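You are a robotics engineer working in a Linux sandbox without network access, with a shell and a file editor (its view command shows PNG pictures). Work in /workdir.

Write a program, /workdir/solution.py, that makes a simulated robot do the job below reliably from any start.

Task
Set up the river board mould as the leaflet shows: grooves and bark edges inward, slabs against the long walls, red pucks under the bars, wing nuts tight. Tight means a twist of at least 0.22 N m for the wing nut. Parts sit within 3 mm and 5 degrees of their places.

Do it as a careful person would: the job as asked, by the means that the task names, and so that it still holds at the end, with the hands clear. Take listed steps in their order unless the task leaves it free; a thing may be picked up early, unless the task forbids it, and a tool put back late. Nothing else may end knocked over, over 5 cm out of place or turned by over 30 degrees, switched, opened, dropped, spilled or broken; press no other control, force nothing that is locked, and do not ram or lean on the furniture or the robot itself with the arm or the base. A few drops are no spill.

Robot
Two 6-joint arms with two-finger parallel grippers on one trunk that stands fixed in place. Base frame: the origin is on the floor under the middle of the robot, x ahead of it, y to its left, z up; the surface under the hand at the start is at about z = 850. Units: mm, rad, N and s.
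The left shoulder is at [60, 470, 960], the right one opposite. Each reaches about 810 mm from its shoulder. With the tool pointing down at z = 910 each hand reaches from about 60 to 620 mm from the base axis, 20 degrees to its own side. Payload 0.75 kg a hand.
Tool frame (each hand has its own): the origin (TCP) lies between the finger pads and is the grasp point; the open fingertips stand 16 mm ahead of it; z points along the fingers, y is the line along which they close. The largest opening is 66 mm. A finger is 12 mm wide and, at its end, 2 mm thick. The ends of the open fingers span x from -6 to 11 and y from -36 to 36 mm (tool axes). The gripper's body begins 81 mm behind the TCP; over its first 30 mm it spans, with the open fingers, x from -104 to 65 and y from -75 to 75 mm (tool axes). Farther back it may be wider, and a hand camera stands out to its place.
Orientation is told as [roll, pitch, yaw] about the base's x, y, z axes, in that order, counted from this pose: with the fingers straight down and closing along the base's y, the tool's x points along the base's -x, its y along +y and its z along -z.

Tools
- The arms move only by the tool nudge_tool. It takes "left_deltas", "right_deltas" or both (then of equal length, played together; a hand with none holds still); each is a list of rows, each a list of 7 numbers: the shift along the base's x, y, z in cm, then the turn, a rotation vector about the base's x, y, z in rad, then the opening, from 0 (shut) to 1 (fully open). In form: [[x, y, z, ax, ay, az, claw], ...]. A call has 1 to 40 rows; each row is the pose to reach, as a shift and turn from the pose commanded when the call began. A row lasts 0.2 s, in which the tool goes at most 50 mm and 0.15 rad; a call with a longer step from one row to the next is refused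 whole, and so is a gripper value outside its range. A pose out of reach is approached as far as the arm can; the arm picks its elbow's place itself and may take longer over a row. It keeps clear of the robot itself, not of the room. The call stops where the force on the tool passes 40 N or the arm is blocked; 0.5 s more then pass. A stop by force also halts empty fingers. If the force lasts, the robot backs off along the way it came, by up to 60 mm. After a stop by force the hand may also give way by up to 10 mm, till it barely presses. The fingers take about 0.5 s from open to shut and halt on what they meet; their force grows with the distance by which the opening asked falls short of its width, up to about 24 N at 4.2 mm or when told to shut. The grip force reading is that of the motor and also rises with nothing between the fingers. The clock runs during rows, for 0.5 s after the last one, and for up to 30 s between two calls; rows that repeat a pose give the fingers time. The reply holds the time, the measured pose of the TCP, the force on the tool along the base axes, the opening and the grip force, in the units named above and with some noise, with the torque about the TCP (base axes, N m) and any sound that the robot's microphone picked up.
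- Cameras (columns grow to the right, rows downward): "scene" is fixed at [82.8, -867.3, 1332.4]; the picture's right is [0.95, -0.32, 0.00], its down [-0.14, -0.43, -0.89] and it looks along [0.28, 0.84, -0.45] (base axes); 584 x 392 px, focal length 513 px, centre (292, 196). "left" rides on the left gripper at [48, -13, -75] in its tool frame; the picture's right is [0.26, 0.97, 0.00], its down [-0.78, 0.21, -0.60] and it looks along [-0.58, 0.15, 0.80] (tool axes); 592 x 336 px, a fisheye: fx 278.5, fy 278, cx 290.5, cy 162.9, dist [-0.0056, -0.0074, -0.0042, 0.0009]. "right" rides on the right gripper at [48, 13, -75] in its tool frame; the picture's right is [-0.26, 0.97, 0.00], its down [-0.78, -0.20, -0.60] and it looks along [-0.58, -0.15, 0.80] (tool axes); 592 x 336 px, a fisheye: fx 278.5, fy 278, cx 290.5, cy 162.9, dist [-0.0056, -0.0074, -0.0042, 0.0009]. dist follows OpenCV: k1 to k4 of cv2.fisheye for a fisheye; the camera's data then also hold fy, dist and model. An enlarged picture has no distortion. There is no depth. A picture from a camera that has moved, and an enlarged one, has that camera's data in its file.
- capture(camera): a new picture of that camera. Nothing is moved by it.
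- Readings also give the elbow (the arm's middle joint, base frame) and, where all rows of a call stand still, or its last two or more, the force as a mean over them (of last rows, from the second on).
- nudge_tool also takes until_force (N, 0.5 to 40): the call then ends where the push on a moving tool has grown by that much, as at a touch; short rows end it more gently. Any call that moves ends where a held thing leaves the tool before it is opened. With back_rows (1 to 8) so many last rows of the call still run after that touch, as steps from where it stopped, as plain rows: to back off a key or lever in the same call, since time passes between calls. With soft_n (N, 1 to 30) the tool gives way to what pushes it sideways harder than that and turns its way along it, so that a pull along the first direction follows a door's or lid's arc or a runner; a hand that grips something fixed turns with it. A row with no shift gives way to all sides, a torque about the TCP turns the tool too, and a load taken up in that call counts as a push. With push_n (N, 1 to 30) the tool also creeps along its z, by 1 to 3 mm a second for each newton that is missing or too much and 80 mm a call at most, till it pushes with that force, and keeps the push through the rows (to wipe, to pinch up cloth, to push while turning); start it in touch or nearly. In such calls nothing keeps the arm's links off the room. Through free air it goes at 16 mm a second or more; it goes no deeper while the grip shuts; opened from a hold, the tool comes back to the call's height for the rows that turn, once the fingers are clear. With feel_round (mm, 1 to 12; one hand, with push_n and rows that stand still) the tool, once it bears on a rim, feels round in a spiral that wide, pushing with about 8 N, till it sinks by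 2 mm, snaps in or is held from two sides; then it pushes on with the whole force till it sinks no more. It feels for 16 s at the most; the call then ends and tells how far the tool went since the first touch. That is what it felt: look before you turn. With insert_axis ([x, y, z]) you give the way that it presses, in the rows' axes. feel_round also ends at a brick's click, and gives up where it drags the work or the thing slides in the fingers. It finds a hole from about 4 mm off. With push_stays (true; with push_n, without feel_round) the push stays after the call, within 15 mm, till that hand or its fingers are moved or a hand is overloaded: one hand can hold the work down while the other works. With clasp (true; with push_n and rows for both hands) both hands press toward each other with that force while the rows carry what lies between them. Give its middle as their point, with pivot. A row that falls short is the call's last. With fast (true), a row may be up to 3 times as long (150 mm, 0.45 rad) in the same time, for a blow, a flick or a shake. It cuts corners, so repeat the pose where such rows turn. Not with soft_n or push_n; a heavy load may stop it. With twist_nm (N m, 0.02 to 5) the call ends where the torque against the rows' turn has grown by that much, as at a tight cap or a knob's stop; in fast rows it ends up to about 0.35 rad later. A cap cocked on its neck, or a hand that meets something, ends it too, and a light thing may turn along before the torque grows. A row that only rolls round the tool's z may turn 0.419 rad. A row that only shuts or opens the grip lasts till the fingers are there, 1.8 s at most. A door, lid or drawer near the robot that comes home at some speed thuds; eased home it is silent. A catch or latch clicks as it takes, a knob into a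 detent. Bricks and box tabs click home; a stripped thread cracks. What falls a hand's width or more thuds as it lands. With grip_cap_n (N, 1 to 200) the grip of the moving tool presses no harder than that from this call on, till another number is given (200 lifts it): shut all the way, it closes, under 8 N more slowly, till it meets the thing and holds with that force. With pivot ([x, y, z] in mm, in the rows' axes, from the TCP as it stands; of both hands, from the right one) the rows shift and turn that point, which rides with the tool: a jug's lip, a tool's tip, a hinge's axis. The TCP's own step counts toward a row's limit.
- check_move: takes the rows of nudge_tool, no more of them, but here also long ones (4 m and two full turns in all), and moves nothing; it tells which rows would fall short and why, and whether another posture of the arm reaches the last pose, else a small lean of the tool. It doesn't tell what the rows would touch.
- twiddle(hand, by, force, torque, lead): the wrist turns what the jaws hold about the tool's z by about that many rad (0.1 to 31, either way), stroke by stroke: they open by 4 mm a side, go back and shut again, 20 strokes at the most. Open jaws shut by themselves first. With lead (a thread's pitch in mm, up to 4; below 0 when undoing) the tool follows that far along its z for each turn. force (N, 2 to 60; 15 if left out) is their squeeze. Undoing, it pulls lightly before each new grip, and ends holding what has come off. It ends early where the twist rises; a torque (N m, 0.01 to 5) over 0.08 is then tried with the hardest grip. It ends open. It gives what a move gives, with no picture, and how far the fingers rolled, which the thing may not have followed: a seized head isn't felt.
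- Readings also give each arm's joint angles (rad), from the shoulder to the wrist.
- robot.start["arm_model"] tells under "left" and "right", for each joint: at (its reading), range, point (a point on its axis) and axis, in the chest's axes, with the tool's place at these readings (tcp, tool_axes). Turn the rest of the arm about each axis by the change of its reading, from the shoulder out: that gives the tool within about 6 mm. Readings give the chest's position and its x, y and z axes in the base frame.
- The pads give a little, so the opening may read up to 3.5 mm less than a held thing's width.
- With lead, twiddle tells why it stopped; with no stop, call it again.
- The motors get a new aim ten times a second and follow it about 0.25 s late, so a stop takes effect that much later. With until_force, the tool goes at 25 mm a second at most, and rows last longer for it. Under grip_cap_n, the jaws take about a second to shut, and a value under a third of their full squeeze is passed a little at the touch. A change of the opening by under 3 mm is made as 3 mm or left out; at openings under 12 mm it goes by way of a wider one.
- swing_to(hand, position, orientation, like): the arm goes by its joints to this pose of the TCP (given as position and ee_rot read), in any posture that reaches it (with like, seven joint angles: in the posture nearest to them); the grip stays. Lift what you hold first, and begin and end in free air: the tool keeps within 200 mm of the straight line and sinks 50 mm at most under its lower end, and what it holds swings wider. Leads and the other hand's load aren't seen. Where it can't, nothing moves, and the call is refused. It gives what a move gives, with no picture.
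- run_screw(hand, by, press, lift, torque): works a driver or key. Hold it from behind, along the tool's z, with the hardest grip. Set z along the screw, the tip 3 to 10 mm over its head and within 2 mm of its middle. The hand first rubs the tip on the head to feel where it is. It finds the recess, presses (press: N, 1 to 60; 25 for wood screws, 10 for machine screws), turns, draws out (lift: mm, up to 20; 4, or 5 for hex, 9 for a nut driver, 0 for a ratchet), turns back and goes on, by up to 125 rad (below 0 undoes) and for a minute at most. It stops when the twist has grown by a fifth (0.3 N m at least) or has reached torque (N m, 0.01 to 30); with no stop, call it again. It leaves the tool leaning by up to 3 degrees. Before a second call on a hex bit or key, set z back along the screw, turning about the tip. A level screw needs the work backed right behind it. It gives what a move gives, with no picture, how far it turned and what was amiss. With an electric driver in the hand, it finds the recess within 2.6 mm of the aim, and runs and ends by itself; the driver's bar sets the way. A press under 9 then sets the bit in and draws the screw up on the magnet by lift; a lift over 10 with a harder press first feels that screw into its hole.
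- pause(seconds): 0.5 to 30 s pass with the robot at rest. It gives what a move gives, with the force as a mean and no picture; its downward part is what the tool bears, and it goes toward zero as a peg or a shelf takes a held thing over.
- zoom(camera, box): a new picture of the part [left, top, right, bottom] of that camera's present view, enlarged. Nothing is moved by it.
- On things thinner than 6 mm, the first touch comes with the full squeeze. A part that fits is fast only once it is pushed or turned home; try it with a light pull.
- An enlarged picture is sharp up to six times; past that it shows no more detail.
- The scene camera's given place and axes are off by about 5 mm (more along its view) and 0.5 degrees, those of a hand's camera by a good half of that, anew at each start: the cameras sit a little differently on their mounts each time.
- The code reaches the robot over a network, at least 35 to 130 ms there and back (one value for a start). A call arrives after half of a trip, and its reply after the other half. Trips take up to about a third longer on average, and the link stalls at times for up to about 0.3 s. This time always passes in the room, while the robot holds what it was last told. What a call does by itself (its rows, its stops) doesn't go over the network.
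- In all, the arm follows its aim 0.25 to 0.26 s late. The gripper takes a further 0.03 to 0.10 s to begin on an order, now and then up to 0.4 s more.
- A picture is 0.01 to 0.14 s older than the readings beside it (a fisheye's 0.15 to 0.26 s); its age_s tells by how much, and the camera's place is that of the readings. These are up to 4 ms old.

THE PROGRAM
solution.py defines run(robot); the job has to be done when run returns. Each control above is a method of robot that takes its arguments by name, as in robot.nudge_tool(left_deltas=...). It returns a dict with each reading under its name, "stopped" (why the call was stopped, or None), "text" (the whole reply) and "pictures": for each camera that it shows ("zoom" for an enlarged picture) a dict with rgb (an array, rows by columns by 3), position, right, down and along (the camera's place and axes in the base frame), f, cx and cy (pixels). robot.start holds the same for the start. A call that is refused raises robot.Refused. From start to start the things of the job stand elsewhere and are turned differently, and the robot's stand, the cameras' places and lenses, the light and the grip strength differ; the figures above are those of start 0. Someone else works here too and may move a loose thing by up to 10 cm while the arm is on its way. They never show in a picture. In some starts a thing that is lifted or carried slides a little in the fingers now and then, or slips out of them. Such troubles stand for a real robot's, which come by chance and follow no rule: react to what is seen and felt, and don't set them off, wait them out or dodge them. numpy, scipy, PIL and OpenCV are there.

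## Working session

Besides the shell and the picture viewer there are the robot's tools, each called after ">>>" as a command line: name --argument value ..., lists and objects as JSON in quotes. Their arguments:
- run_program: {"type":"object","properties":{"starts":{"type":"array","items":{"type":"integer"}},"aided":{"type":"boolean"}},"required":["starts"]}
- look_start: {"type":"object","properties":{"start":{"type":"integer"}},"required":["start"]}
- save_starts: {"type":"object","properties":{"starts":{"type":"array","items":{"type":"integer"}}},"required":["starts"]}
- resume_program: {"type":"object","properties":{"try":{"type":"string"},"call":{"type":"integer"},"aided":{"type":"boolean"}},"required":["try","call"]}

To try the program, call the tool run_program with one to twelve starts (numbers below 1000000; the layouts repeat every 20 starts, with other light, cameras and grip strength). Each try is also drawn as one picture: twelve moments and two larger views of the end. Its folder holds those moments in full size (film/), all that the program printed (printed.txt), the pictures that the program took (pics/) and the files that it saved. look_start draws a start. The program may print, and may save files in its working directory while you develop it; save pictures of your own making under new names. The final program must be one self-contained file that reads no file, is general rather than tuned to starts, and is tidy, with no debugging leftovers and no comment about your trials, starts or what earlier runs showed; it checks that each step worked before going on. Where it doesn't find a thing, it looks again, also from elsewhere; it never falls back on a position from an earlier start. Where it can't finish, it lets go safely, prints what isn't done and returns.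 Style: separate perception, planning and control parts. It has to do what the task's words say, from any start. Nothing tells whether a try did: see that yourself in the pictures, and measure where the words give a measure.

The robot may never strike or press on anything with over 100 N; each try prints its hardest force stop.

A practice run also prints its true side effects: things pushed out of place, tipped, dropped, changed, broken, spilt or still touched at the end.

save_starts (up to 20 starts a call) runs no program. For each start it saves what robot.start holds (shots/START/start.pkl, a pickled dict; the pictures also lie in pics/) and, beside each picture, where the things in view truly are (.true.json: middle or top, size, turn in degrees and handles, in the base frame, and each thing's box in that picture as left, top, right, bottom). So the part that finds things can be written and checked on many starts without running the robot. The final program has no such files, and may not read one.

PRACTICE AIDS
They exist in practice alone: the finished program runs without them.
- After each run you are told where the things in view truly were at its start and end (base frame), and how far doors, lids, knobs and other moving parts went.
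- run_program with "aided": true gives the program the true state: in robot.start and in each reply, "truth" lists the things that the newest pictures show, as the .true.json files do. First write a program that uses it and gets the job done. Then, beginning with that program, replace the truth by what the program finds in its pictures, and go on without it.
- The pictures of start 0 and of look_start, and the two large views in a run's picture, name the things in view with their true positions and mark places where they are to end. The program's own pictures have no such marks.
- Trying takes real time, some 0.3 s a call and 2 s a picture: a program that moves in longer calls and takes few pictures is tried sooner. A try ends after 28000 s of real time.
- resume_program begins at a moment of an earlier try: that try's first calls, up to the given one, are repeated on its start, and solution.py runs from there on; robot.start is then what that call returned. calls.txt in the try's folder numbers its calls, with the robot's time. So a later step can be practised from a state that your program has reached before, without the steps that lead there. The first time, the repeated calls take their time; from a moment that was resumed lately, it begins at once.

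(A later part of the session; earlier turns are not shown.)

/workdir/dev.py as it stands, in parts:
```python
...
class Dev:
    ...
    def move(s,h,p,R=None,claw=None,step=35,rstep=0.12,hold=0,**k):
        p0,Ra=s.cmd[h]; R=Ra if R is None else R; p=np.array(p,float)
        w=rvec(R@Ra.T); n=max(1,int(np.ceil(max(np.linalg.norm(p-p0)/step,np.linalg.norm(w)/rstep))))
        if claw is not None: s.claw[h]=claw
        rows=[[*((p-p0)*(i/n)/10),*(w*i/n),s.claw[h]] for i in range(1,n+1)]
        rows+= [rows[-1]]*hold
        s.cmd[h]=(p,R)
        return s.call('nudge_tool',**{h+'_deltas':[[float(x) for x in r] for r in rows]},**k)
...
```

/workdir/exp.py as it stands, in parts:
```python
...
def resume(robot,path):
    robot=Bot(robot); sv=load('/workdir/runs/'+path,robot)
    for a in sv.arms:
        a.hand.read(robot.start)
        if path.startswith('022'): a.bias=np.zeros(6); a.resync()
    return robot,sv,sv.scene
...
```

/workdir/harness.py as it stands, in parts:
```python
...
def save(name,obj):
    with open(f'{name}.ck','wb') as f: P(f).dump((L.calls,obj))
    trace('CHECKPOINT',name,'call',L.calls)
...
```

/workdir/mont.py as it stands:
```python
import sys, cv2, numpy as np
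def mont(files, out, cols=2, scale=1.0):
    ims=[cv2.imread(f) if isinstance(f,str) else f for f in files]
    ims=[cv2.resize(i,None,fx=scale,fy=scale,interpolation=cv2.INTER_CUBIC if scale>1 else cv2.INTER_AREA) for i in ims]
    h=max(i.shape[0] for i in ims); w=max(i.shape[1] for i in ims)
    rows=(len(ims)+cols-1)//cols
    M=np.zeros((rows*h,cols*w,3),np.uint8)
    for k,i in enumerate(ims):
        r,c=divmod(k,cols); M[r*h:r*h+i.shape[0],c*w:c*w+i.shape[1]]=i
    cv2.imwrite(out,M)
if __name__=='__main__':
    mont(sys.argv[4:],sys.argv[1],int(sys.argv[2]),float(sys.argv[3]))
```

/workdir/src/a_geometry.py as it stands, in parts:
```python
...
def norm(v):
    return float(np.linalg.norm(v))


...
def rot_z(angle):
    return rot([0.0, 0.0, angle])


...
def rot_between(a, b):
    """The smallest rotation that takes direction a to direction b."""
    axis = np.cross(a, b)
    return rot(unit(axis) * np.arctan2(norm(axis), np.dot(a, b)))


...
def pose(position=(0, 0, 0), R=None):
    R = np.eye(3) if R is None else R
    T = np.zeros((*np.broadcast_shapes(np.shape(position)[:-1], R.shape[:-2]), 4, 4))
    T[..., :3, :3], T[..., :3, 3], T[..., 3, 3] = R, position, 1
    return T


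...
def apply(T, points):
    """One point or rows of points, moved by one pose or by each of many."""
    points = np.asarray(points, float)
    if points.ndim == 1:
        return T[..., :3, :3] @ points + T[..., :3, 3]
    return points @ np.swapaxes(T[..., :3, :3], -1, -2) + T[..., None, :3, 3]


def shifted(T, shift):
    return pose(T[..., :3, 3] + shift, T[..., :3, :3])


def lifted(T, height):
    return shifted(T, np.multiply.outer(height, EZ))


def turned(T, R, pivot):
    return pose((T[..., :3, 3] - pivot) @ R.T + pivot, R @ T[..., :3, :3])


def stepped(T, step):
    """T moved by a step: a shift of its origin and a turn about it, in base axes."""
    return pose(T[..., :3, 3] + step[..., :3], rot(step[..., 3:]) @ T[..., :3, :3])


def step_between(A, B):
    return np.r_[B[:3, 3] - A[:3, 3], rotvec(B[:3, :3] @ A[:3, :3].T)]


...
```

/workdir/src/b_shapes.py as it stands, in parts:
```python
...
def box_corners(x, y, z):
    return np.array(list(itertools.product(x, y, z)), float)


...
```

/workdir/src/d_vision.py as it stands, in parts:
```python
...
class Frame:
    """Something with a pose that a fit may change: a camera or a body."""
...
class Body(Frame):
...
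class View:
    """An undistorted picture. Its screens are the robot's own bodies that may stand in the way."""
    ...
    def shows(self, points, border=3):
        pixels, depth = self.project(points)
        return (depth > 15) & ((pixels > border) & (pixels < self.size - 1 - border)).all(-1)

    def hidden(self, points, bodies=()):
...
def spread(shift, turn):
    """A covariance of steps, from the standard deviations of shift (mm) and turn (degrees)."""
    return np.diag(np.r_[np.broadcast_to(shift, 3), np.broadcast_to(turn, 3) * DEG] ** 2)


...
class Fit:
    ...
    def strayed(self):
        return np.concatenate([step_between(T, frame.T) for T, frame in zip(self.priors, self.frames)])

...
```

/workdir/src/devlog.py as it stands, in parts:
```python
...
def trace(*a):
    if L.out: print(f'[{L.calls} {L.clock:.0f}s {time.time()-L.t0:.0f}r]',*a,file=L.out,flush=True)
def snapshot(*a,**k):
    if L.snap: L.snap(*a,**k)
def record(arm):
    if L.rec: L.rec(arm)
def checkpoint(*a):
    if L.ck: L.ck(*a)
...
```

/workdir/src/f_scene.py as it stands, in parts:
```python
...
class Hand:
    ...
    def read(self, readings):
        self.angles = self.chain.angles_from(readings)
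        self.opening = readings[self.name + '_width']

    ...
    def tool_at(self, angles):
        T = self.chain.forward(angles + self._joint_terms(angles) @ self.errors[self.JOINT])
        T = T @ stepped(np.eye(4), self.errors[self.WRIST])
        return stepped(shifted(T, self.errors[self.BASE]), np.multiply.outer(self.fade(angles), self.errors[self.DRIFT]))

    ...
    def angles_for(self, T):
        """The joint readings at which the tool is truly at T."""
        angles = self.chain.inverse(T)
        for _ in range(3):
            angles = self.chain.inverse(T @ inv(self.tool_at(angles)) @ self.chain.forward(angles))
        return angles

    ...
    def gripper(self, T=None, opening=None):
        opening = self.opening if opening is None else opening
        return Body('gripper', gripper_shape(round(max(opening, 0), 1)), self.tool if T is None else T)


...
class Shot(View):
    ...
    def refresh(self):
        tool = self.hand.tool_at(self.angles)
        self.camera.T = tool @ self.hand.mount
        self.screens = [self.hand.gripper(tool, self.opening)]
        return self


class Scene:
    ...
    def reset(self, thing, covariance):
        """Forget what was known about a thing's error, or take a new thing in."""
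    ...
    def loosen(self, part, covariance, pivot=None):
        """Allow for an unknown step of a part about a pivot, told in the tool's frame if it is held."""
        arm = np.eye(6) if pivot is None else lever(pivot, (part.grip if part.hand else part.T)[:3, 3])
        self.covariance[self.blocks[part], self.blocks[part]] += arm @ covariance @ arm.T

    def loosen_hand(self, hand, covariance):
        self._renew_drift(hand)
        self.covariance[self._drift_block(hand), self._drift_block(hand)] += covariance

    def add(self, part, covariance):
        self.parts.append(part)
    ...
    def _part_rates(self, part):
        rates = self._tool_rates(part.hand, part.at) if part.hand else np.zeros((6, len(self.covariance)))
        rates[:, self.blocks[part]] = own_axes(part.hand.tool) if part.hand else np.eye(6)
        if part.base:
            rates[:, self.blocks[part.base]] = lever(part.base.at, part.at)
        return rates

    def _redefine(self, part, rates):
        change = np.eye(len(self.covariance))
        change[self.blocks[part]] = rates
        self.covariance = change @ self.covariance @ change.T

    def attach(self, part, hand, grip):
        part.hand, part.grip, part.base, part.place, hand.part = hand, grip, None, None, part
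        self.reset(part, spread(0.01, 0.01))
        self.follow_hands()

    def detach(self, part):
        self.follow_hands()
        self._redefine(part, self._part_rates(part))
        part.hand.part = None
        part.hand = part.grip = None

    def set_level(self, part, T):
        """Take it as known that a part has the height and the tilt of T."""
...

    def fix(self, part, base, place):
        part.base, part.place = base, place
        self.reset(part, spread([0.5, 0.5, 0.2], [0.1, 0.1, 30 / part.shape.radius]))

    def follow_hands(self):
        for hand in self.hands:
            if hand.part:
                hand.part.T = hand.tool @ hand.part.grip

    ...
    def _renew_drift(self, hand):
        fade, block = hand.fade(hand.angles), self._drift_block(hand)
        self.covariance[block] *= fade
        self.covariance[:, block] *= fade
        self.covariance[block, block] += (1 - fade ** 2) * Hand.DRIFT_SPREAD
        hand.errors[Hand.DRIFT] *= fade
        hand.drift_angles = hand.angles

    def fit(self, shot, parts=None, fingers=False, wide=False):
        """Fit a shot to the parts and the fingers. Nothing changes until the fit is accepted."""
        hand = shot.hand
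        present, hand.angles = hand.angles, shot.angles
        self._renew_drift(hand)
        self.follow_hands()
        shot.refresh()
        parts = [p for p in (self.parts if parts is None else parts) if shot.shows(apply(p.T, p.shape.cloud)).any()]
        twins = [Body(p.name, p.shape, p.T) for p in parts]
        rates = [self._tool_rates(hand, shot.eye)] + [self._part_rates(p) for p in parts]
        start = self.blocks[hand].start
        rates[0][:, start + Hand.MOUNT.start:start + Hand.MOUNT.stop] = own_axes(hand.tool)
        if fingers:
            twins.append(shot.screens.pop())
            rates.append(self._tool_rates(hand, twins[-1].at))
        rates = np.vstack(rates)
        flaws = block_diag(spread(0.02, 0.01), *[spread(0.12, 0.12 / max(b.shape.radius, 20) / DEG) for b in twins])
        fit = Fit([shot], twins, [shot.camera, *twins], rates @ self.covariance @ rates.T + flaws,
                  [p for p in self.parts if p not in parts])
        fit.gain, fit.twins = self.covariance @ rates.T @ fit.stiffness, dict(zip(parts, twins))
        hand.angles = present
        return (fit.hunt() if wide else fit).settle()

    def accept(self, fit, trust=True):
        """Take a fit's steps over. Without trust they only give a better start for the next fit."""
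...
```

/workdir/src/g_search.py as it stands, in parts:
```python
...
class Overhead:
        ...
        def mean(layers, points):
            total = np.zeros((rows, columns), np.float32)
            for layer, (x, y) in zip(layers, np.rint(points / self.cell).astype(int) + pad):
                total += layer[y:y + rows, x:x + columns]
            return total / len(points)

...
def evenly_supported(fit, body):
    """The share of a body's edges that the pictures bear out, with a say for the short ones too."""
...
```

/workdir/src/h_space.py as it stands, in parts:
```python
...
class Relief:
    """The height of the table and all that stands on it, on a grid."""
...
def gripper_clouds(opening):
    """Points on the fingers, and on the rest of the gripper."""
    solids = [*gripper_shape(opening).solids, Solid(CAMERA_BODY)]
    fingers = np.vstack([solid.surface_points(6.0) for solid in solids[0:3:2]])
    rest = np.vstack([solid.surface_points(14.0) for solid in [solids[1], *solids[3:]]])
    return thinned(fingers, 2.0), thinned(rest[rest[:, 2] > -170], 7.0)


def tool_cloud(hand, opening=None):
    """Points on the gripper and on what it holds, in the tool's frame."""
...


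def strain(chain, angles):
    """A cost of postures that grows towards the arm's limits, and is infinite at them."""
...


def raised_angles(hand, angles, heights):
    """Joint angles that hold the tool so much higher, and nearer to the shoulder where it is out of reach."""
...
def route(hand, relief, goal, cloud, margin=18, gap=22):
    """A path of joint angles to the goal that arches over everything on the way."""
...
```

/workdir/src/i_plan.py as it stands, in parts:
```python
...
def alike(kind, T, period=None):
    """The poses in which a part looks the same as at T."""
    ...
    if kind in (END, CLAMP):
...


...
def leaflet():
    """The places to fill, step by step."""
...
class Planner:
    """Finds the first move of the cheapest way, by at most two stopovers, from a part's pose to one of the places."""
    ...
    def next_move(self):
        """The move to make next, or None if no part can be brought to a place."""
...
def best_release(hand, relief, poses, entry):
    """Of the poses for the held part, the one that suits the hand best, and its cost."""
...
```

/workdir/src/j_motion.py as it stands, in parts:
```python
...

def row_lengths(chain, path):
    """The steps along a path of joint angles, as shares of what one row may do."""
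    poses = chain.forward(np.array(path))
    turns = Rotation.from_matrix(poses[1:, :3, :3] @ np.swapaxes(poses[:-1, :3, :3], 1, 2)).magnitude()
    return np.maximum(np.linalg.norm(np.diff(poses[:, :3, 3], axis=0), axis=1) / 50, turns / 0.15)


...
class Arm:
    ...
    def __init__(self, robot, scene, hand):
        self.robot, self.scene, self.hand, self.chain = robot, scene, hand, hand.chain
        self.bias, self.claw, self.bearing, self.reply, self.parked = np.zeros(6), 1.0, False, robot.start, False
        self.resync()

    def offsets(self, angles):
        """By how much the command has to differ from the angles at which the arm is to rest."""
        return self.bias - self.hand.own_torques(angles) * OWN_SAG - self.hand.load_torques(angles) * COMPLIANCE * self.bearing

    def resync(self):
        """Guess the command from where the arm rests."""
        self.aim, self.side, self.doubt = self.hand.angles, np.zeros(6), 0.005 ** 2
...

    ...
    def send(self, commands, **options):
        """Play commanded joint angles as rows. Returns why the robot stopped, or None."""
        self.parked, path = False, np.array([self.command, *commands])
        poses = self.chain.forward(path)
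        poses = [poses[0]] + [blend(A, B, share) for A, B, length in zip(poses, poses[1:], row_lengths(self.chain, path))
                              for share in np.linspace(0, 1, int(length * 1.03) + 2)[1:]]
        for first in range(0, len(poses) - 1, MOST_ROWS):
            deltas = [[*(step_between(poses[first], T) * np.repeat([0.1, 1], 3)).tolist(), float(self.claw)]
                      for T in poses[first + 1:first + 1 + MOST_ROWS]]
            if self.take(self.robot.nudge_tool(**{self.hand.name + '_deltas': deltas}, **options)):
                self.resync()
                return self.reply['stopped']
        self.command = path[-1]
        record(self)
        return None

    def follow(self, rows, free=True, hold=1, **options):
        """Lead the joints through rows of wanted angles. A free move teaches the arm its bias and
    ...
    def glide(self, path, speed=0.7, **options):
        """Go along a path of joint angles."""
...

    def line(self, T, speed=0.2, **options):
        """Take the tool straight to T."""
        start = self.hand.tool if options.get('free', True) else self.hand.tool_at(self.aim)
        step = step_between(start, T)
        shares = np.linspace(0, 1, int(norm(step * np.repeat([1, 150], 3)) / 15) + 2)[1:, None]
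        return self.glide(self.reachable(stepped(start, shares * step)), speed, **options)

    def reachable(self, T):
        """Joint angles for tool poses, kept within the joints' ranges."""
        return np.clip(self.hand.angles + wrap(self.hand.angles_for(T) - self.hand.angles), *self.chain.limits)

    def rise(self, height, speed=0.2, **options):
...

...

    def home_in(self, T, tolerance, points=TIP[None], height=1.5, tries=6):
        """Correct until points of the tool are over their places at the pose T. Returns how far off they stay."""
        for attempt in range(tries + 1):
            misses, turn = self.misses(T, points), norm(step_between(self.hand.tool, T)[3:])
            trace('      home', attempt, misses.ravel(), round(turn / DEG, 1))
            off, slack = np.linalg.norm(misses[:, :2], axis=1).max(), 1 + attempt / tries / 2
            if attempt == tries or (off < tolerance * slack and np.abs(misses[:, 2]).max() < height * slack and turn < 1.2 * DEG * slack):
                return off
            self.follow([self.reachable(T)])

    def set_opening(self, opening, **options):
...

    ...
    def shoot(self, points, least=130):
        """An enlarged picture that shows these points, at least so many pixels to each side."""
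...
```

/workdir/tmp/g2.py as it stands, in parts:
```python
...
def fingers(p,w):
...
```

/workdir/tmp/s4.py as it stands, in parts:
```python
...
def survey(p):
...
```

View /workdir/tmp/a.png

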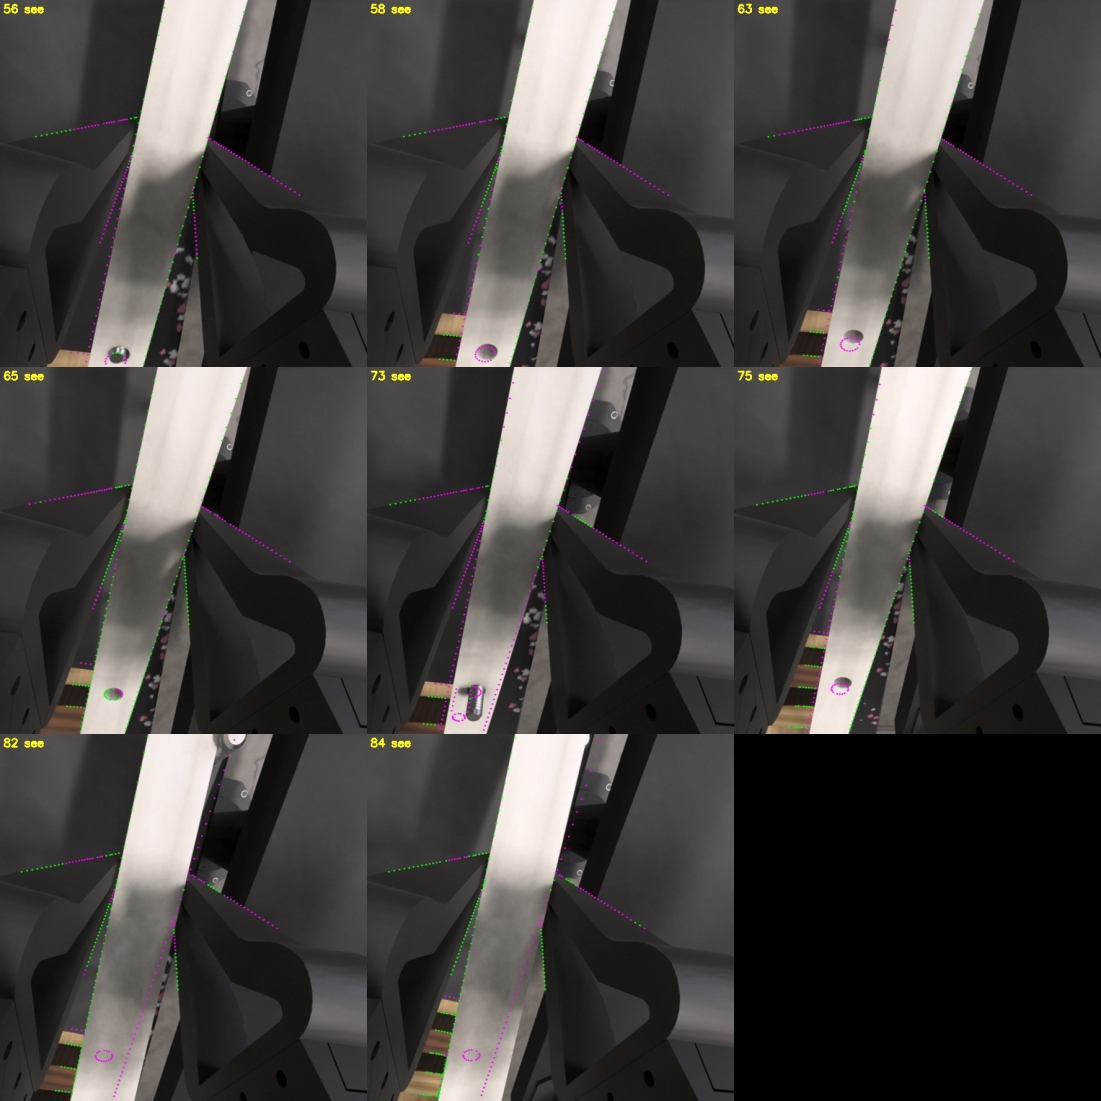

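```bash
cd /workdir; python3 - <<'E'
p='src/j_motion.py'; s=open(p).read()
s=s.replace('''def row_lengths(''','''class Setback(Exception):
    """A step didn't work, and has to be planned anew."""


def row_lengths(''')
s=s.replace('''        """Play commanded joint angles as rows. Returns why the robot stopped, or None."""''','''        """Play commanded joint angles as rows. Returns whether a stop that the options ask for came."""''')
s=s.replace('''                self.resync()
                return self.reply['stopped']
        self.command = path[-1]
        record(self)
        return None
''','''                self.resync()
                if not options:
                    raise Setback(self.reply['stopped'])
                return True
        self.command = path[-1]
        record(self)
        return False
''')
s=s.replace('''            return self.reply['stopped']
        self.aim = rows[-1]''','''            return True
        self.aim = rows[-1]''')
s=s.replace('''np.zeros(6)
        return None
''','''np.zeros(6)
        return False
''')
a=s.index("    def line("); b=s.index("    def reachable(")
s=s[:a]+'''    def through(self, poses, speed=0.2, **options):
        """Take the tool straight from pose to pose."""
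        path, start = [], self.hand.tool if options.get('free', True) else self.hand.tool_at(self.aim)
        for T in poses:
            step = step_between(start, T)
            path += list(stepped(start, np.linspace(0, 1, int(norm(step * np.repeat([1, 150], 3)) / 15) + 2)[1:, None] * step))
            start = T
        return self.glide(self.reachable(np.array(path)), speed, **options)

    def dip(self, depth):
        """Lower the tool by the shoulder alone, which keeps it best in line."""
        self.follow([self.aim + np.eye(6)[1] * depth / norm((self.hand.tool[:3, 3] - self.chain.shoulder)[:2])], free=False, hold=2)

    def relax(self):
        """Stop pressing on what the tool touches."""
        self.aim, self.side = self.hand.angles, np.zeros(6)
        self.follow([self.aim], free=False)

'''+s[b:]
s=s.replace('''    def home_in(self, T, tolerance, points=TIP[None], height=1.5, tries=6):''','''    def home_in(self, T, tolerance, points=TIP[None], height=1.5, tries=6):''')
open(p,'w').write(s)

p='src/h_space.py'; s=open(p).read()
s+='''

def lookout(hand, tool, targets):
    """A pose of the loaded tool near the given one, from which its camera sees past the load to the targets."""
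    view = View(hand.lens, Frame(np.eye(4)))
    points = (targets[:, None] + box_corners((-7, 0, 7), (-7, 0, 7), (0, -8))).reshape(-1, 3)
    reach = np.linspace(-1, 1, 7) * (60 if hand.part.shape.radius > 50 else 30)
    shifts = box_corners(reach, reach, (0, 25))
    costs = np.linalg.norm(shifts, axis=1) / 120 + strain(hand.chain, hand.angles_for(shifted(tool, shifts))) / 4
    for i, T in enumerate(shifted(tool, shifts)):
        view.camera.T, view.screens = T @ hand.mount, [hand.gripper(T), Body('load', hand.part.shape, T @ hand.part.grip, 2)]
        seen = (view.shows(points, 8) & ~view.hidden(points)).reshape(len(targets), -1).mean(1)
        costs[i] -= seen.max() + seen.mean()
    return shifted(tool, shifts[costs.argmin()]) if np.isfinite(costs.min()) else tool
'''
open(p,'w').write(s)

p='src/f_scene.py'; s=open(p).read()
s=s.replace('''    def fix(self, part, base, place):
        part.base, part.place = base, place
        self.reset(part, spread([0.5, 0.5, 0.2], [0.1, 0.1, 30 / part.shape.radius]))
''','''    def fix(self, part, base, place, T, play):
        """Take it that a part has been put in a place on its base: at T, give or take the play."""
        part.base, part.place, part.T = base, place, T
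        self.reset(part, spread([play, play, 0.25], [0.1, 0.1, 60 * play / part.shape.radius]))

    def free(self, part):
        self._redefine(part, self._part_rates(part))
        part.base = part.place = None

    def remove(self, part):
        if part.hand:
            self.detach(part)
        self.parts.remove(part)
''')
open(p,'w').write(s)

p='src/i_plan.py'; s=open(p).read()
s+='''

# How parts are led in. A row gives the shift along and across the part, the height of its lowest edge's middle over
# the entry, and the degrees by which its leading end and its leading side dip. The arm gives way to what the part meets.
SPIRAL = [(r * np.cos(a), r * np.sin(a), -7, 0, 0) for r, a in zip(np.linspace(1.5, 4.5, 25), np.arange(25) * np.pi / 4)]
ONTO_STUDS = [(0, 0, 3, 0, 0), *SPIRAL, (0, 0, -9, 0, 0)]
INTO_GROOVES = [(-2.5, -3, 6, 1.5, 12), (-2.5, -3, -6, 1.5, 12), (3.5, -3, -6, 1.5, 12), (2, -3, -8, -0.5, 12),
                (0.5, 4, -10, 0, 12), (0, 1.5, -15, 0, 5), (0, 0, -20, 0, 0)]
BETWEEN_WALLS = [(-4, 0, 10, 2.5, 0), (-4, 0, -3, 2.5, 0), (4, 0, -3, 2.5, 0), (2.5, 0, -12, 0, 0), (0, 0, -20, 0, 0)]


class Way:
    """How a kind of part goes into its place: the rows that lead it in, how closely it has to start,
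    how far from its middle the points lie that have to meet the mould, and its play once it is in."""

    def __init__(self, rows, tolerance, reach, play):
        self.rows, self.tolerance, self.play = np.array(rows, float), tolerance, play
        self.keys = np.array([[-reach, 0, 0], [reach, 0, 0]], float)

    def poses(self, kind, T, ends=1, sides=1):
        """The part's poses on the way, where T is its pose at the entry."""
        along = T[:3, 0] * ends
        across = np.cross(EZ, along) * sides
        foot = apply(T, kind.shape.centre) - EZ * np.ptp(kind.shape.corners[:, 2]) / 2
        edge = foot + across * np.ptp(kind.shape.corners[:, 1]) / 2
        return np.array([shifted(turned(T, rot(np.cross(EZ, along * pitch + across * roll) * DEG), edge), along * x + across * y + EZ * z)
                         for x, y, z, pitch, roll in self.rows])


WAYS = {LONG: Way(ONTO_STUDS, 0.9, STUD_X, 0.4), END: Way(INTO_GROOVES, 1.4, END_WALL[0] / 2, 0.5),
        ASH_SLAB: Way(BETWEEN_WALLS, 2.0, SLAB_LENGTH / 2, 1.5), WALNUT_SLAB: Way(BETWEEN_WALLS, 2.0, SLAB_LENGTH / 2, 1.5),
        PUCK: Way([(0, 0, -7, 0, 0)], 0.9, 0, 1.2), CLAMP: Way(ONTO_STUDS, 1.1, STUD_Y, 0.6),
        WASHER: Way(ONTO_STUDS, 0.7, 0, 0.4), NUT: Way(ONTO_STUDS, 0.7, 0, 0.3)}
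'''
open(p,'w').write(s)
E
cat > src/l_work.py <<'E'
from k_survey import *
# ======================================================================================
# Control 3: looking, travelling, picking up and putting down
# ======================================================================================


class Lost(Setback):
    """A part isn't where it was thought to be."""

    def __init__(self, part):
        super().__init__(f'lost a {part.name}')
        self.part = part


def squared_up(grip, point, closing):
    """A part's pose in the tool's frame once the pads have turned it square and centred it."""
    closing, point = grip[:3, :3] @ closing, apply(grip, point)
    return shifted(turned(grip, rot_between(closing, EY * np.sign(closing[1])), point), -EY * point[1])


def slack(part, size):
    """The covariance and pivot of a step that a part may have made, in the fingers or on what it stands on."""
    if part.hand:
        return spread(np.array([1.2, 0.03, 1.2]) * size, np.array([0.1, 1.5 if part.shape.radius > 50 else 3, 0.1]) * size), TIP
    return spread([size, size, 0], [0, 0, size * 50 / part.shape.radius]), apply(part.T, part.shape.centre)


class Worker:
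    def __init__(self, scene, arms, plate):
        self.scene, self.arms, self.plate = scene, {arm.hand: arm for arm in arms}, plate

    def relief(self):
        return Relief(self.plate.T, [part for part in self.scene.parts if not part.hand])

    def _fitted(self, shot, part):
        """A fit without the other parts that the shot doesn't bear out, and the support of each."""
        fit = self.scene.fit(shot, fingers=shot.opening > 5, wide=True)
        supports = {p: evenly_supported(fit, twin) for p, twin in fit.twins.items() if fit.support(twin)[1] >= 12}
        astray = [p for p, support in supports.items() if support < 0.25 and p is not part]
        if astray:
            fit = self.scene.fit(shot, [p for p in fit.twins if p not in astray], shot.opening > 5, True)
        trace('   fit', shot.hand.name, np.round(fit.support(), 2), fit.strayed()[:6] * [1, 1, 1, 57, 57, 57], [f'{p.name} {s:.2f}' for p, s in supports.items()])
        return fit, evenly_supported(fit, fit.twins[part]) if part in fit.twins else 0.0

    def observe(self, arm, part, sizes, points=None):
        """Learn from a picture of a part that may have moved by one of the sizes. Returns whether it was seen."""
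        corners = apply(part.T, part.shape.corners)
        shot = arm.shoot(corners if points is None else np.vstack([corners, points]), 110)
        before, best = self.scene.catch_up(shot), None
        for size in sizes:
            self.scene.covariance = before.copy()
            self.scene.loosen(part, *slack(part, size))
            if size > 3:
                self.scene.loosen_hand(arm.hand, spread(0.8, 0.2))
            fit, support = self._fitted(shot, part)
            if best is None or support > best[1] + 0.1:
                best = fit, support, self.scene.covariance
            if support > 0.66:
                break
        fit, support, self.scene.covariance = best
        if support > 0.4:
            was = part.T
            self.scene.accept(fit)
            trace('   saw', part.name, round(support, 2), step_between(was, part.T) * [1, 1, 1, 57, 57, 57])
        snapshot(shot.refresh(), self.scene.parts + shot.screens, 'see')
        return support > 0.4

    def travel(self, arm, goal, opening=None):
        """Go over everything to the joint angles goal, once the other arm is out of the way."""
        relief = self.relief()
        for other in self.arms.values():
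            if other is not arm and not other.parked:
                self.park(other)
        arm.claw = arm.claw if opening is None else opening / FULL_OPENING
        arm.glide(route(arm.hand, relief, goal, tool_cloud(arm.hand, opening)), 0.55 if arm.hand.part else 0.75, hold=2)

    def park(self, arm):
        arm.glide(route(arm.hand, self.relief(), arm.parking, tool_cloud(arm.hand)))
        arm.parked = True

    def hover_height(self, arm, tool, opening, gap):
        return max(self.relief().rise(apply(tool, tool_cloud(arm.hand, opening)), 9), 0) + gap

    def hover(self, arm, tool, opening, gap):
        """The joint angles at which the tool is clear of everything, over the given pose."""
        return raised_angles(arm.hand, arm.hand.angles_for(tool), self.hover_height(arm, tool, opening, gap))

    def pick(self, move):
        arm, hand, part = self.arms[move.hand], move.hand, move.part
        small = part.shape.radius < 50
        self.travel(arm, self.hover(arm, part.T @ move.grasp, move.opening, 22), move.opening)
        expected = part.T
        if not self.observe(arm, part, (0.7, 4)):
            raise Lost(part)
        if norm(step_between(expected, part.T) * np.repeat([1, part.shape.radius * bool(part.kind.period)], 3)) > 6:
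            raise Setback('the part lies otherwise than planned for')
        tool = part.T @ turned(move.grasp, rot_z(0 if part.kind.period else -step_between(expected, part.T)[5]), np.zeros(3))
        height = self.hover_height(arm, tool, move.opening, 12)
        arm.home_in(hand.tool_at(self.hover(arm, tool, move.opening, 12)), 2.5, height=7, tries=4)
        arm.through([lifted(tool, 1)])
        if arm.misses(tool, TIP)[2] < -9:
            raise Setback('the fingers are blocked')
        arm.home_in(tool, 1.2 if small else 2.0, height=1.5 if small else 2.5, tries=5)
        if part.kind is WASHER and self.relief().rise(apply(tool, gripper_clouds(round(move.opening))[0]), 0) > -1:
            arm.dip(3)
        skew = np.arcsin(min(norm(np.cross(part.T[:3, :3] @ move.closing, hand.tool[:3, 1])), 1)) / DEG
        arm.set_opening(0)
        trace('   shut', hand.opening, move.width, 'skew', round(skew, 1))
        if abs(hand.opening - move.width + 0.5) > 3.5:
            arm.set_opening(move.opening)
            self.scene.loosen(part, *slack(part, 3))
            raise Setback('the fingers missed')
        self.scene.attach(part, hand, squared_up(inv(hand.tool) @ part.T, move.point, move.closing))
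        self.scene.loosen(part, spread([1 + skew / 15, 0.4, 1 + skew / 6], [1.5 if small else 0.4, 1 + skew / 10, 1.5 if small else 0.4]), TIP)
        arm.bearing = True
        arm.rise(height + 10)
        self.check_load(arm, 1)

    def check_load(self, arm, slip, points=None):
        """See how the held part sits, as it may have slid in the fingers."""
        part = arm.hand.part
        if arm.hand.opening < 5 or not self.observe(arm, part, (slip, 4, 10), points):
            raise Lost(part)

    def put(self, move):
        arm, hand, part, place = self.arms[move.hand], move.hand, move.part, move.place
        way, entry = WAYS[part.kind], place.entry if place else 10
        T, cost = best_release(hand, self.relief(), place.poses(self.plate.T) if place else alike(part.kind, move.stopover), entry + 5)
        trace('   release cost', cost)
        local = inv(self.plate.T) @ T
        targets = apply(lifted(T, entry), way.keys)
        over = hand.tool_at(self.hover(arm, T @ inv(part.grip), None, 18))
        if place:
            over = lookout(hand, over, targets)
        self.travel(arm, self.hover(arm, over, None, max(0, 18 + self.relief().rise(apply(over, tool_cloud(hand)), 9))))
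        self.check_load(arm, 1, targets)
        checkpoint('over', (self, move, local))
        if place and part.kind is not PUCK:
            self.lead_in(arm, place, local)
        else:
            tool = lifted(self.plate.T @ local, 4) @ inv(part.grip)
            arm.through([hand.tool_at(self.hover(arm, tool, None, 10)), lifted(tool, 3)])
            self.check_load(arm, 0.3)
            arm.home_in(lifted(self.plate.T @ local, 3) @ inv(part.grip), way.tolerance if place else 2.5, apply(part.grip, way.keys), 2, 8)
        self.set_down(arm, local)
        self.let_go(arm, place, local)

    def lowest_sinking(self, arm, T):
        """How far both ends of the held part are below where they would be at the pose T."""
        part = arm.hand.part
        misses = arm.misses(T @ inv(part.grip), apply(part.grip, WAYS[part.kind].keys))
        trace('      misses', misses.ravel())
        return misses[:, 2].min()

    def lead_in(self, arm, place, local):
        """Start the held part into its place."""
        hand, part, way = arm.hand, arm.hand.part, WAYS[arm.hand.part.kind]

        def entry():
            return lifted(self.plate.T @ local, place.entry)

        def tools(signs):
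            return way.poses(part.kind, entry(), *signs) @ inv(part.grip)

        choices = sorted(itertools.product((1, -1), repeat=2), key=lambda signs: strain(hand.chain, hand.angles_for(tools(signs)[0])))
        for attempt in range(5):
            signs = choices[attempt // 2]
            arm.through([hand.tool_at(self.hover(arm, tools(signs)[0], None, 6)), lifted(tools(signs)[0], 2)])
            self.check_load(arm, 0.3)
            arm.home_in(tools(signs)[0], way.tolerance, apply(part.grip, way.keys), tries=8)
            if not way.rows[0, 3]:
                arm.dip(10)
            if way.rows[0, 3] or self.lowest_sinking(arm, entry()) < 3.5:
                arm.through(tools(signs)[1:], 0.06, free=False, hold=2)
            self.check_load(arm, 1)
            if self.lowest_sinking(arm, entry()) > (8 if way.rows[0, 3] else 3):
                return
            arm.relax()
            arm.rise(max(self.lowest_sinking(arm, entry()), 0) + 12)
            self.check_load(arm, 1)
        raise Setback('found no way in')

    def set_down(self, arm, local):
        """Lower the held part till it stands at the pose local in the mould's frame."""
        part, T = arm.hand.part, self.plate.T @ local
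        arm.through([T @ inv(part.grip)], 0.15, free=False)
        arm.bearing = False
        for depth in (0, 3, 6, 9):
            arm.through([lifted(T, -depth - 1) @ inv(part.grip)], 0.1, free=False)
            if self.lowest_sinking(arm, T) > -1.5:
                return
            self.check_load(arm, 1)
        raise Setback('the part does not go down')

    def let_go(self, arm, place, local):
        hand, part = arm.hand, arm.hand.part
        arm.relax()
        self.scene.detach(part)
        self.scene.set_level(part, self.plate.T @ local)
        self.scene.loosen(self.plate, *slack(self.plate, 0.4))
        if place:
            play = WAYS[part.kind].play
            self.scene.fix(part, self.plate, place, part.T if play > 1 else self.plate.T @ local, play)
        arm.set_opening(hand.opening + 7)
        arm.rise(self.hover_height(arm, hand.tool, None, 25))
        if not self.observe(arm, part, (0 if place else 1.5, 4)):
            raise Lost(part)
        trace('   placed', step_between(local, inv(self.plate.T) @ part.T) * [1, 1, 1, 57, 57, 57])
E
python3 - <<'E'
p='/workdir/src/f_scene.py'; s=open(p).read()
s=s.replace('''    def fit(self, shot, parts=None, fingers=False, wide=False):''','''    def catch_up(self, shot):
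        """Allow for the hand's way since its last picture. Returns the covariance."""
        self._renew_drift(shot.hand)
        self.follow_hands()
        return self.covariance

    def fit(self, shot, parts=None, fingers=False, wide=False):''')
s=s.replace('''        self._renew_drift(hand)
        self.follow_hands()
        shot.refresh()
''','''        self.catch_up(shot)
        shot.refresh()
''')
open(p,'w').write(s)
E
cat > drive.py <<'E'
from exp import *
from l_work import *
def drive(w,steps,ks,limit=6):
    sc=w.scene
    for k in ks:
      for i in range(limit):
        places=[q for q in steps[k] if not any(p.place is q for p in sc.parts)]
        if not places: break
        places=[q for q in places if q.kind is places[0].kind]
        m=Planner(sc,w.plate,places[0].kind,places).next_move()
        trace('=== move',m.part.name,m.hand.name,'place' if m.place else 'stop',round(m.cost,1),m.point,'lean',round(np.arccos(-(m.part.T@m.grasp)[2,2])/DEG))
        L.ck=lambda n,o: save(f'm{k}{i}{n}',(steps,*o))
        w.pick(m); w.put(m); save(f'm{k}{i}',(w,steps))
E
cat > solution.py <<'E'
import sys; sys.path.insert(0,'/workdir')
from drive import *
def run(robot):
    robot,sv,sc=resume(robot,'022_start0/survey.ck')
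    drive(Worker(sc,sv.arms,sv.plate),leaflet(),(0,1))
E
cat > lg <<'E'
#!/bin/bash
# show the log of the newest (or given) run, compactly
d=${1:-$(ls -d /workdir/runs/*|tail -1)}; echo $d
grep -v "${2:-NOPE}" $d/log.txt | sed 's/  */ /g; s/\[ /[/g; s/ \]/]/g; s/ [0-9]*r\]/]/; s/long wall/LW/g; s/end wall/EW/g; s/wing nut/nut/g; s/ slab//g' | tr -d "'" | cut -c1-200
E
chmod +x lg
```

```text
(no output)
```

>>> resume_program --try "022_start0" --call 41

```text
start 0: the program crashed; ended at 296 s after 103 calls; force stops 0; side effects: rm end1 is still touched; picture: runs/026_start0/film.png
truly, at the start (base frame, mm): long mould wall middle [527.0, 10.0, 882.0], turned -96.0 degrees; end wall middle [379.0, 487.0, 882.0], turned -62.0 degrees; clamp bar middle [390.0, -199.0, 870.0], turned -96.0 degrees; long mould wall middle [586.0, 4.0, 882.0], turned 84.0 degrees; end wall middle [566.0, 546.0, 876.0], turned -59.0 degrees; clamp bar middle [384.0, -259.0, 870.0], turned -96.0 degrees; walnut slab middle [455.0, 250.0, 874.0], turned 174.0 degrees; ash slab middle [465.0, 341.0, 874.0], turned 174.0 degrees; pressure puck middle [283.0, -309.0, 869.0], turned -96.0 degrees; wide washer middle [278.0, -361.0, 871.0], turned -96.0 degrees; pressure puck middle [353.0, -316.0, 869.0], turned -96.0 degrees; wide washer middle [347.0, -368.0, 871.0], turned -96.0 degrees; pressure puck middle [433.0, -328.0, 869.0], turned 84.0 degrees; wide washer middle [417.0, -375.0, 871.0], turned -96.0 degrees; pressure puck middle [546.0, -366.0, 869.0], turned -24.0 degrees; wide washer middle [487.0, -383.0, 871.0], turned -96.0 degrees
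truly, at the end (base frame, mm): long mould wall middle [290.0, 34.0, 899.0], turned -96.0 degrees; end wall middle [392.0, 175.0, 899.0], turned 84.0 degrees; clamp bar middle [390.0, -199.0, 870.0], turned -96.0 degrees; long mould wall middle [464.0, 17.0, 899.0], turned 84.0 degrees; end wall middle [360.0, -121.0, 925.0], turned -97.0 degrees; clamp bar middle [384.0, -259.0, 870.0], turned -96.0 degrees; walnut slab middle [455.0, 250.0, 874.0], turned 174.0 degrees; ash slab middle [465.0, 341.0, 874.0], turned 174.0 degrees; pressure puck middle [283.0, -309.0, 869.0], turned -96.0 degrees; wide washer middle [278.0, -361.0, 871.0], turned -96.0 degrees; pressure puck middle [353.0, -316.0, 869.0], turned -96.0 degrees; wide washer middle [347.0, -368.0, 871.0], turned -96.0 degrees; pressure puck middle [433.0, -328.0, 869.0], turned 84.0 degrees; wide washer middle [417.0, -375.0, 871.0], turned -96.0 degrees; pressure puck middle [546.0, -366.0, 869.0], turned -24.0 degrees; wide washer middle [487.0, -383.0, 871.0], turned -96.0 degrees
Traceback (most recent call last):
  File "solution.py", line 5, in run
    drive(Worker(sc,sv.arms,sv.plate),leaflet(),(0,1))
    ~~~~~^^^^^^^^^^^^^^^^^^^^^^^^^^^^^^^^^^^^^^^^^^^^^
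  File "/workdir/drive.py", line 13, in drive
    w.pick(m); w.put(m); save(f'm{k}{i}',(w,steps))
               ~~~~~^^^
  File "/workdir/src/l_work.py", line 139, in put
    self.lead_in(arm, place, local)
    ~~~~~~~~~~~~^^^^^^^^^^^^^^^^^^^
  File "/workdir/src/l_work.py", line 175, in lead_in
    self.check_load(arm, 1)
    ~~~~~~~~~~~~~~~^^^^^^^^
  File "/workdir/src/l_work.py", line 123, in check_load
    raise Lost(part)
l_work.Lost: lost a end wall
```

```bash
cd /workdir; ./lg "" "home [1-9]\| fit "
```

```text
/workdir/runs/026_start0
[41 0s] === move LW left place 2.8 [15. -0. 28.] lean 29
[43 90s] saw LW 0.79 [-0.1 -0.05 -0.01 -0. 0. -0.03]
[43 90s] home 0 [0.85 -0.7 -10.86] 0.2
[45 93s] home 0 [0.61 -0.95 2.08] 0.3
[46 94s] shut 25.1 25.0 skew 16.0
[48 96s] saw LW 0.99 [0.11 -0.82 1.28 -1.65 0.24 -1.22]
[48 96s] release cost 0.3218014038390748
[50 100s] saw LW 0.98 [0.23 -0.72 0.03 -0.02 0.05 0.04]
[50 100s] CHECKPOINT m00over call 50
[52 103s] saw LW 1.0 [-0.01 0.2 0.12 0.03 -0.01 0.]
[52 103s] home 0 [-1.5 2.73 -3.38 -1.8 2.77 -2.99] 0.2
[55 107s] misses [-0.2 -0.87 -0.7 0.04 -0.9 0.2]
[57 113s] saw LW 0.99 [-0.13 -0.68 -0.48 -1.75 0.08 0.05]
[57 113s] misses [-1.08 1.04 8.93 -1.1 0.94 3.08]
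[59 117s] misses [-0.76 0.92 0.22 0.21 0.81 -0.68]
[63 122s] saw LW 0.89 [0.14 -0. 0.02 -0. 0.01 -0.05]
[63 122s] placed [-0.01 0.15 0.02 -0.01 -0. -0.05]
[63 122s] CHECKPOINT m00 call 63
[63 122s] === move LW right place 4.6 [-30. -0. 28.] lean 38
[66 132s] saw LW 0.75 [-0.25 -0.04 0.01 -0. -0. -0.02]
[66 132s] home 0 [-0.85 2.81 -8.83] 0.3
[68 135s] home 0 [0.03 0.2 -2.19] 0.2
[69 137s] shut 25.1 25.0 skew 16.0
[71 138s] saw LW 0.67 [-0.16 1.17 1.23 -1.36 0.21 -0.23]
[71 138s] release cost 0.8727011057156964
[73 142s] saw LW 0.64 [-0.04 -0.09 -0.92 -0.6 0.14 -0.03]
[73 142s] CHECKPOINT m01over call 73
[75 146s] saw LW 0.65 [0.11 -0.15 -0.21 -0.09 -0.04 -0.07]
[75 146s] home 0 [-1.51 1.05 1.89 -2.34 1.15 3.22] 0.8
[79 151s] misses [0.05 -0.13 2.79 0.27 -0.15 3.88]
[81 158s] saw LW 0.69 [0.04 -0.25 -0.66 -1.62 0.14 0.01]
[81 158s] misses [-1.04 0.45 3.97 -0.87 0.49 8.45]
[83 162s] misses [0.53 -0.51 0.2 1.36 -0.59 -0.09]
[87 167s] saw LW 0.95 [-0.45 -0.07 0.03 -0.01 -0.02 -0.12]
[87 167s] placed [-0.14 -0.43 0.03 0.02 -0.01 -0.06]
[87 167s] CHECKPOINT m01 call 87
[87 167s] === move EW left place 0.7 [-0. -0. 20.] lean 15
[90 179s] saw EW 0.89 [-0.27 0.04 0.01 0. -0.11 -0.55]
[90 179s] home 0 [0.19 -1.23 -5.39] 1.0
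[91 182s] home 0 [-1.19 -0.01 0.71] 0.4
[92 183s] shut 19.4 20.0 skew 0.4
[94 185s] saw EW 0.86 [-0.63 0.49 -0.68 0.15 -0.35 -0.36]
[94 185s] release cost 0.1694758890451799
[96 194s] saw EW 0.81 [0.19 0.09 0.01 0.02 -0.2 -0.01]
[96 194s] CHECKPOINT m10over call 96
[98 197s] saw EW 0.79 [0.09 0.2 0.01 0.03 -0.13 -0.04]
[98 197s] home 0 [1.44 -0.44 -2.17 1.5 -0.04 -2.59] 0.3
[103 210s] saw EW 0.82 [0.57 0.14 -0.7 -0.08 -0.78 -0.08]
[103 210s] misses [0.19 1.1 22.3 0.08 0.16 23.93]
[105 213s] misses [0.59 1.9 2.36 0.52 1.23 2.63]
[109 218s] saw EW 0.76 [0.75 -0.84 0.03 0.02 -0.01 0.07]
[109 218s] placed [0.63 0.19 0.03 0. 0.02 0.15]
[109 218s] CHECKPOINT m10 call 109
[109 218s] === move EW left stop 6.1 [-0. 0. 20.] lean 12
[111 225s] saw EW 0.89 [0.09 -0.16 -0.33 -0.03 0.04 -0.17]
[111 225s] home 0 [-1.95 -0.4 -9.4] 0.6
[113 229s] home 0 [0.12 -1.13 -1.7] 0.2
[114 230s] shut 19.4 20.0 skew 0.2
[116 232s] saw EW 0.82 [-1.34 -0.45 -1.27 0.02 -0.16 -0.06]
[116 232s] release cost 0.17037218776432225
[119 245s] saw EW 0.86 [0.42 0.08 -0.74 -0.21 0.03 -0.04]
[119 245s] CHECKPOINT m11over call 119
[121 247s] saw EW 0.86 [0.05 0.21 0.01 -0.03 0.02 0.]
[121 247s] home 0 [-0.87 -1.77 -3.28 0.34 -2.25 -3.04] 0.5
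[124 250s] misses [-0.38 0.26 -0.39 -0.6 0.34 -1.09]
[128 255s] saw EW 0.96 [-0.18 -0.86 -0. -0.01 0.01 0.09]
[128 255s] placed [0.48 0.02 -0. -0. -0.01 0.2]
[128 255s] CHECKPOINT m11 call 128
[128 255s] === move EW right place 0.8 [-0. 0. 20.] lean 15
[131 266s] saw EW 0.89 [0.72 0.96 -0.07 0. -0. -0.06]
[131 266s] home 0 [6.97 -0.16 -9.96] 0.3
[133 269s] home 0 [-0.62 0.42 0.29] 0.1
[134 271s] shut 19.4 20.0 skew 0.1
[136 273s] saw EW 0.73 [0.22 0.66 -1.18 0.33 -0.22 -0.1]
[136 273s] release cost 0.16911128225935076
[138 280s] saw EW 0.65 [3.66 -0.3 -1.88 1.13 0.17 -0.2]
[138 280s] CHECKPOINT m12over call 138
[140 284s] saw EW 0.87 [-0.27 0.03 -0.1 0.03 -0.15 0.08]
[140 284s] home 0 [-0.37 -0.46 -5.12 -0.41 -0.64 -6.09] 0.7
```

```bash
cd /workdir; ./lg | tail -16; rm -f tmp/a.png; python3 mont.py tmp/a.png 3 0.62 runs/026_start0/snap/{0050,0073,0096,0103,0136,0138,0140,014[2-9]}*.jpg 2>&1 | tail -1
```

```text
[136 273s] fit right [0.78 348.] [0.11 0.33 -0.67 -0.09 -0.02 -0.09] [LW 0.88, LW 0.85, bar 0.82, EW 0.73]
[136 273s] saw EW 0.73 [0.22 0.66 -1.18 0.33 -0.22 -0.1]
[136 273s] release cost 0.16911128225935076
[138 280s] fit right [0.74 541.] [-0. 0.06 0.1 0.02 -0.01 -0.06] [plate 0.84, LW 0.67, LW 0.70, bar 0.82, bar 0.80, puck 0.60, puck 0.90, EW 0.54]
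[138 280s] fit right [0.73 541.] [0.09 0.03 0.33 0.05 -0.01 -0.09] [plate 0.87, LW 0.68, LW 0.69, bar 0.82, bar 0.79, puck 0.57, puck 0.90, EW 0.54]
[138 280s] fit right [0.78 545.] [0.09 0.02 0.33 0.05 -0.01 -0.09] [plate 0.87, LW 0.68, LW 0.67, bar 0.82, bar 0.79, puck 0.57, puck 0.90, EW 0.65]
[138 280s] saw EW 0.65 [3.66 -0.3 -1.88 1.13 0.17 -0.2]
[138 280s] CHECKPOINT m12over call 138
[140 284s] fit right [0.81 535.] [-0.01 0.06 -0.03 0.01 0.02 -0.] [bar 0.92, bar 0.79, puck 0.79, puck 0.80, EW 0.87, washer 0.84, nut 0.80]
[140 284s] saw EW 0.87 [-0.27 0.03 -0.1 0.03 -0.15 0.08]
[140 284s] home 0 [-0.37 -0.46 -5.12 -0.41 -0.64 -6.09] 0.7
[141 286s] home 1 [-0.29 -0.48 -4.08 -0.3 -0.47 -4.56] 0.4
[142 287s] home 2 [-0.03 -0.35 -0.92 -0.05 -0.59 -0.79] 0.2
[144 296s] fit right [0.74 391.] [0.01 0.12 0.05 0.05 -0. -0.03] [LW 0.80, bar 0.83, bar 0.67, EW 0.23]
[144 296s] fit right [0.74 392.] [0.06 0.06 0.2 0.1 -0.01 -0.08] [LW 0.83, bar 0.82, bar 0.68, EW 0.24]
[144 296s] fit right [0.75 393.] [0.06 0.06 0.21 0.1 -0.01 -0.07] [LW 0.82, bar 0.82, bar 0.69, EW 0.23]
```

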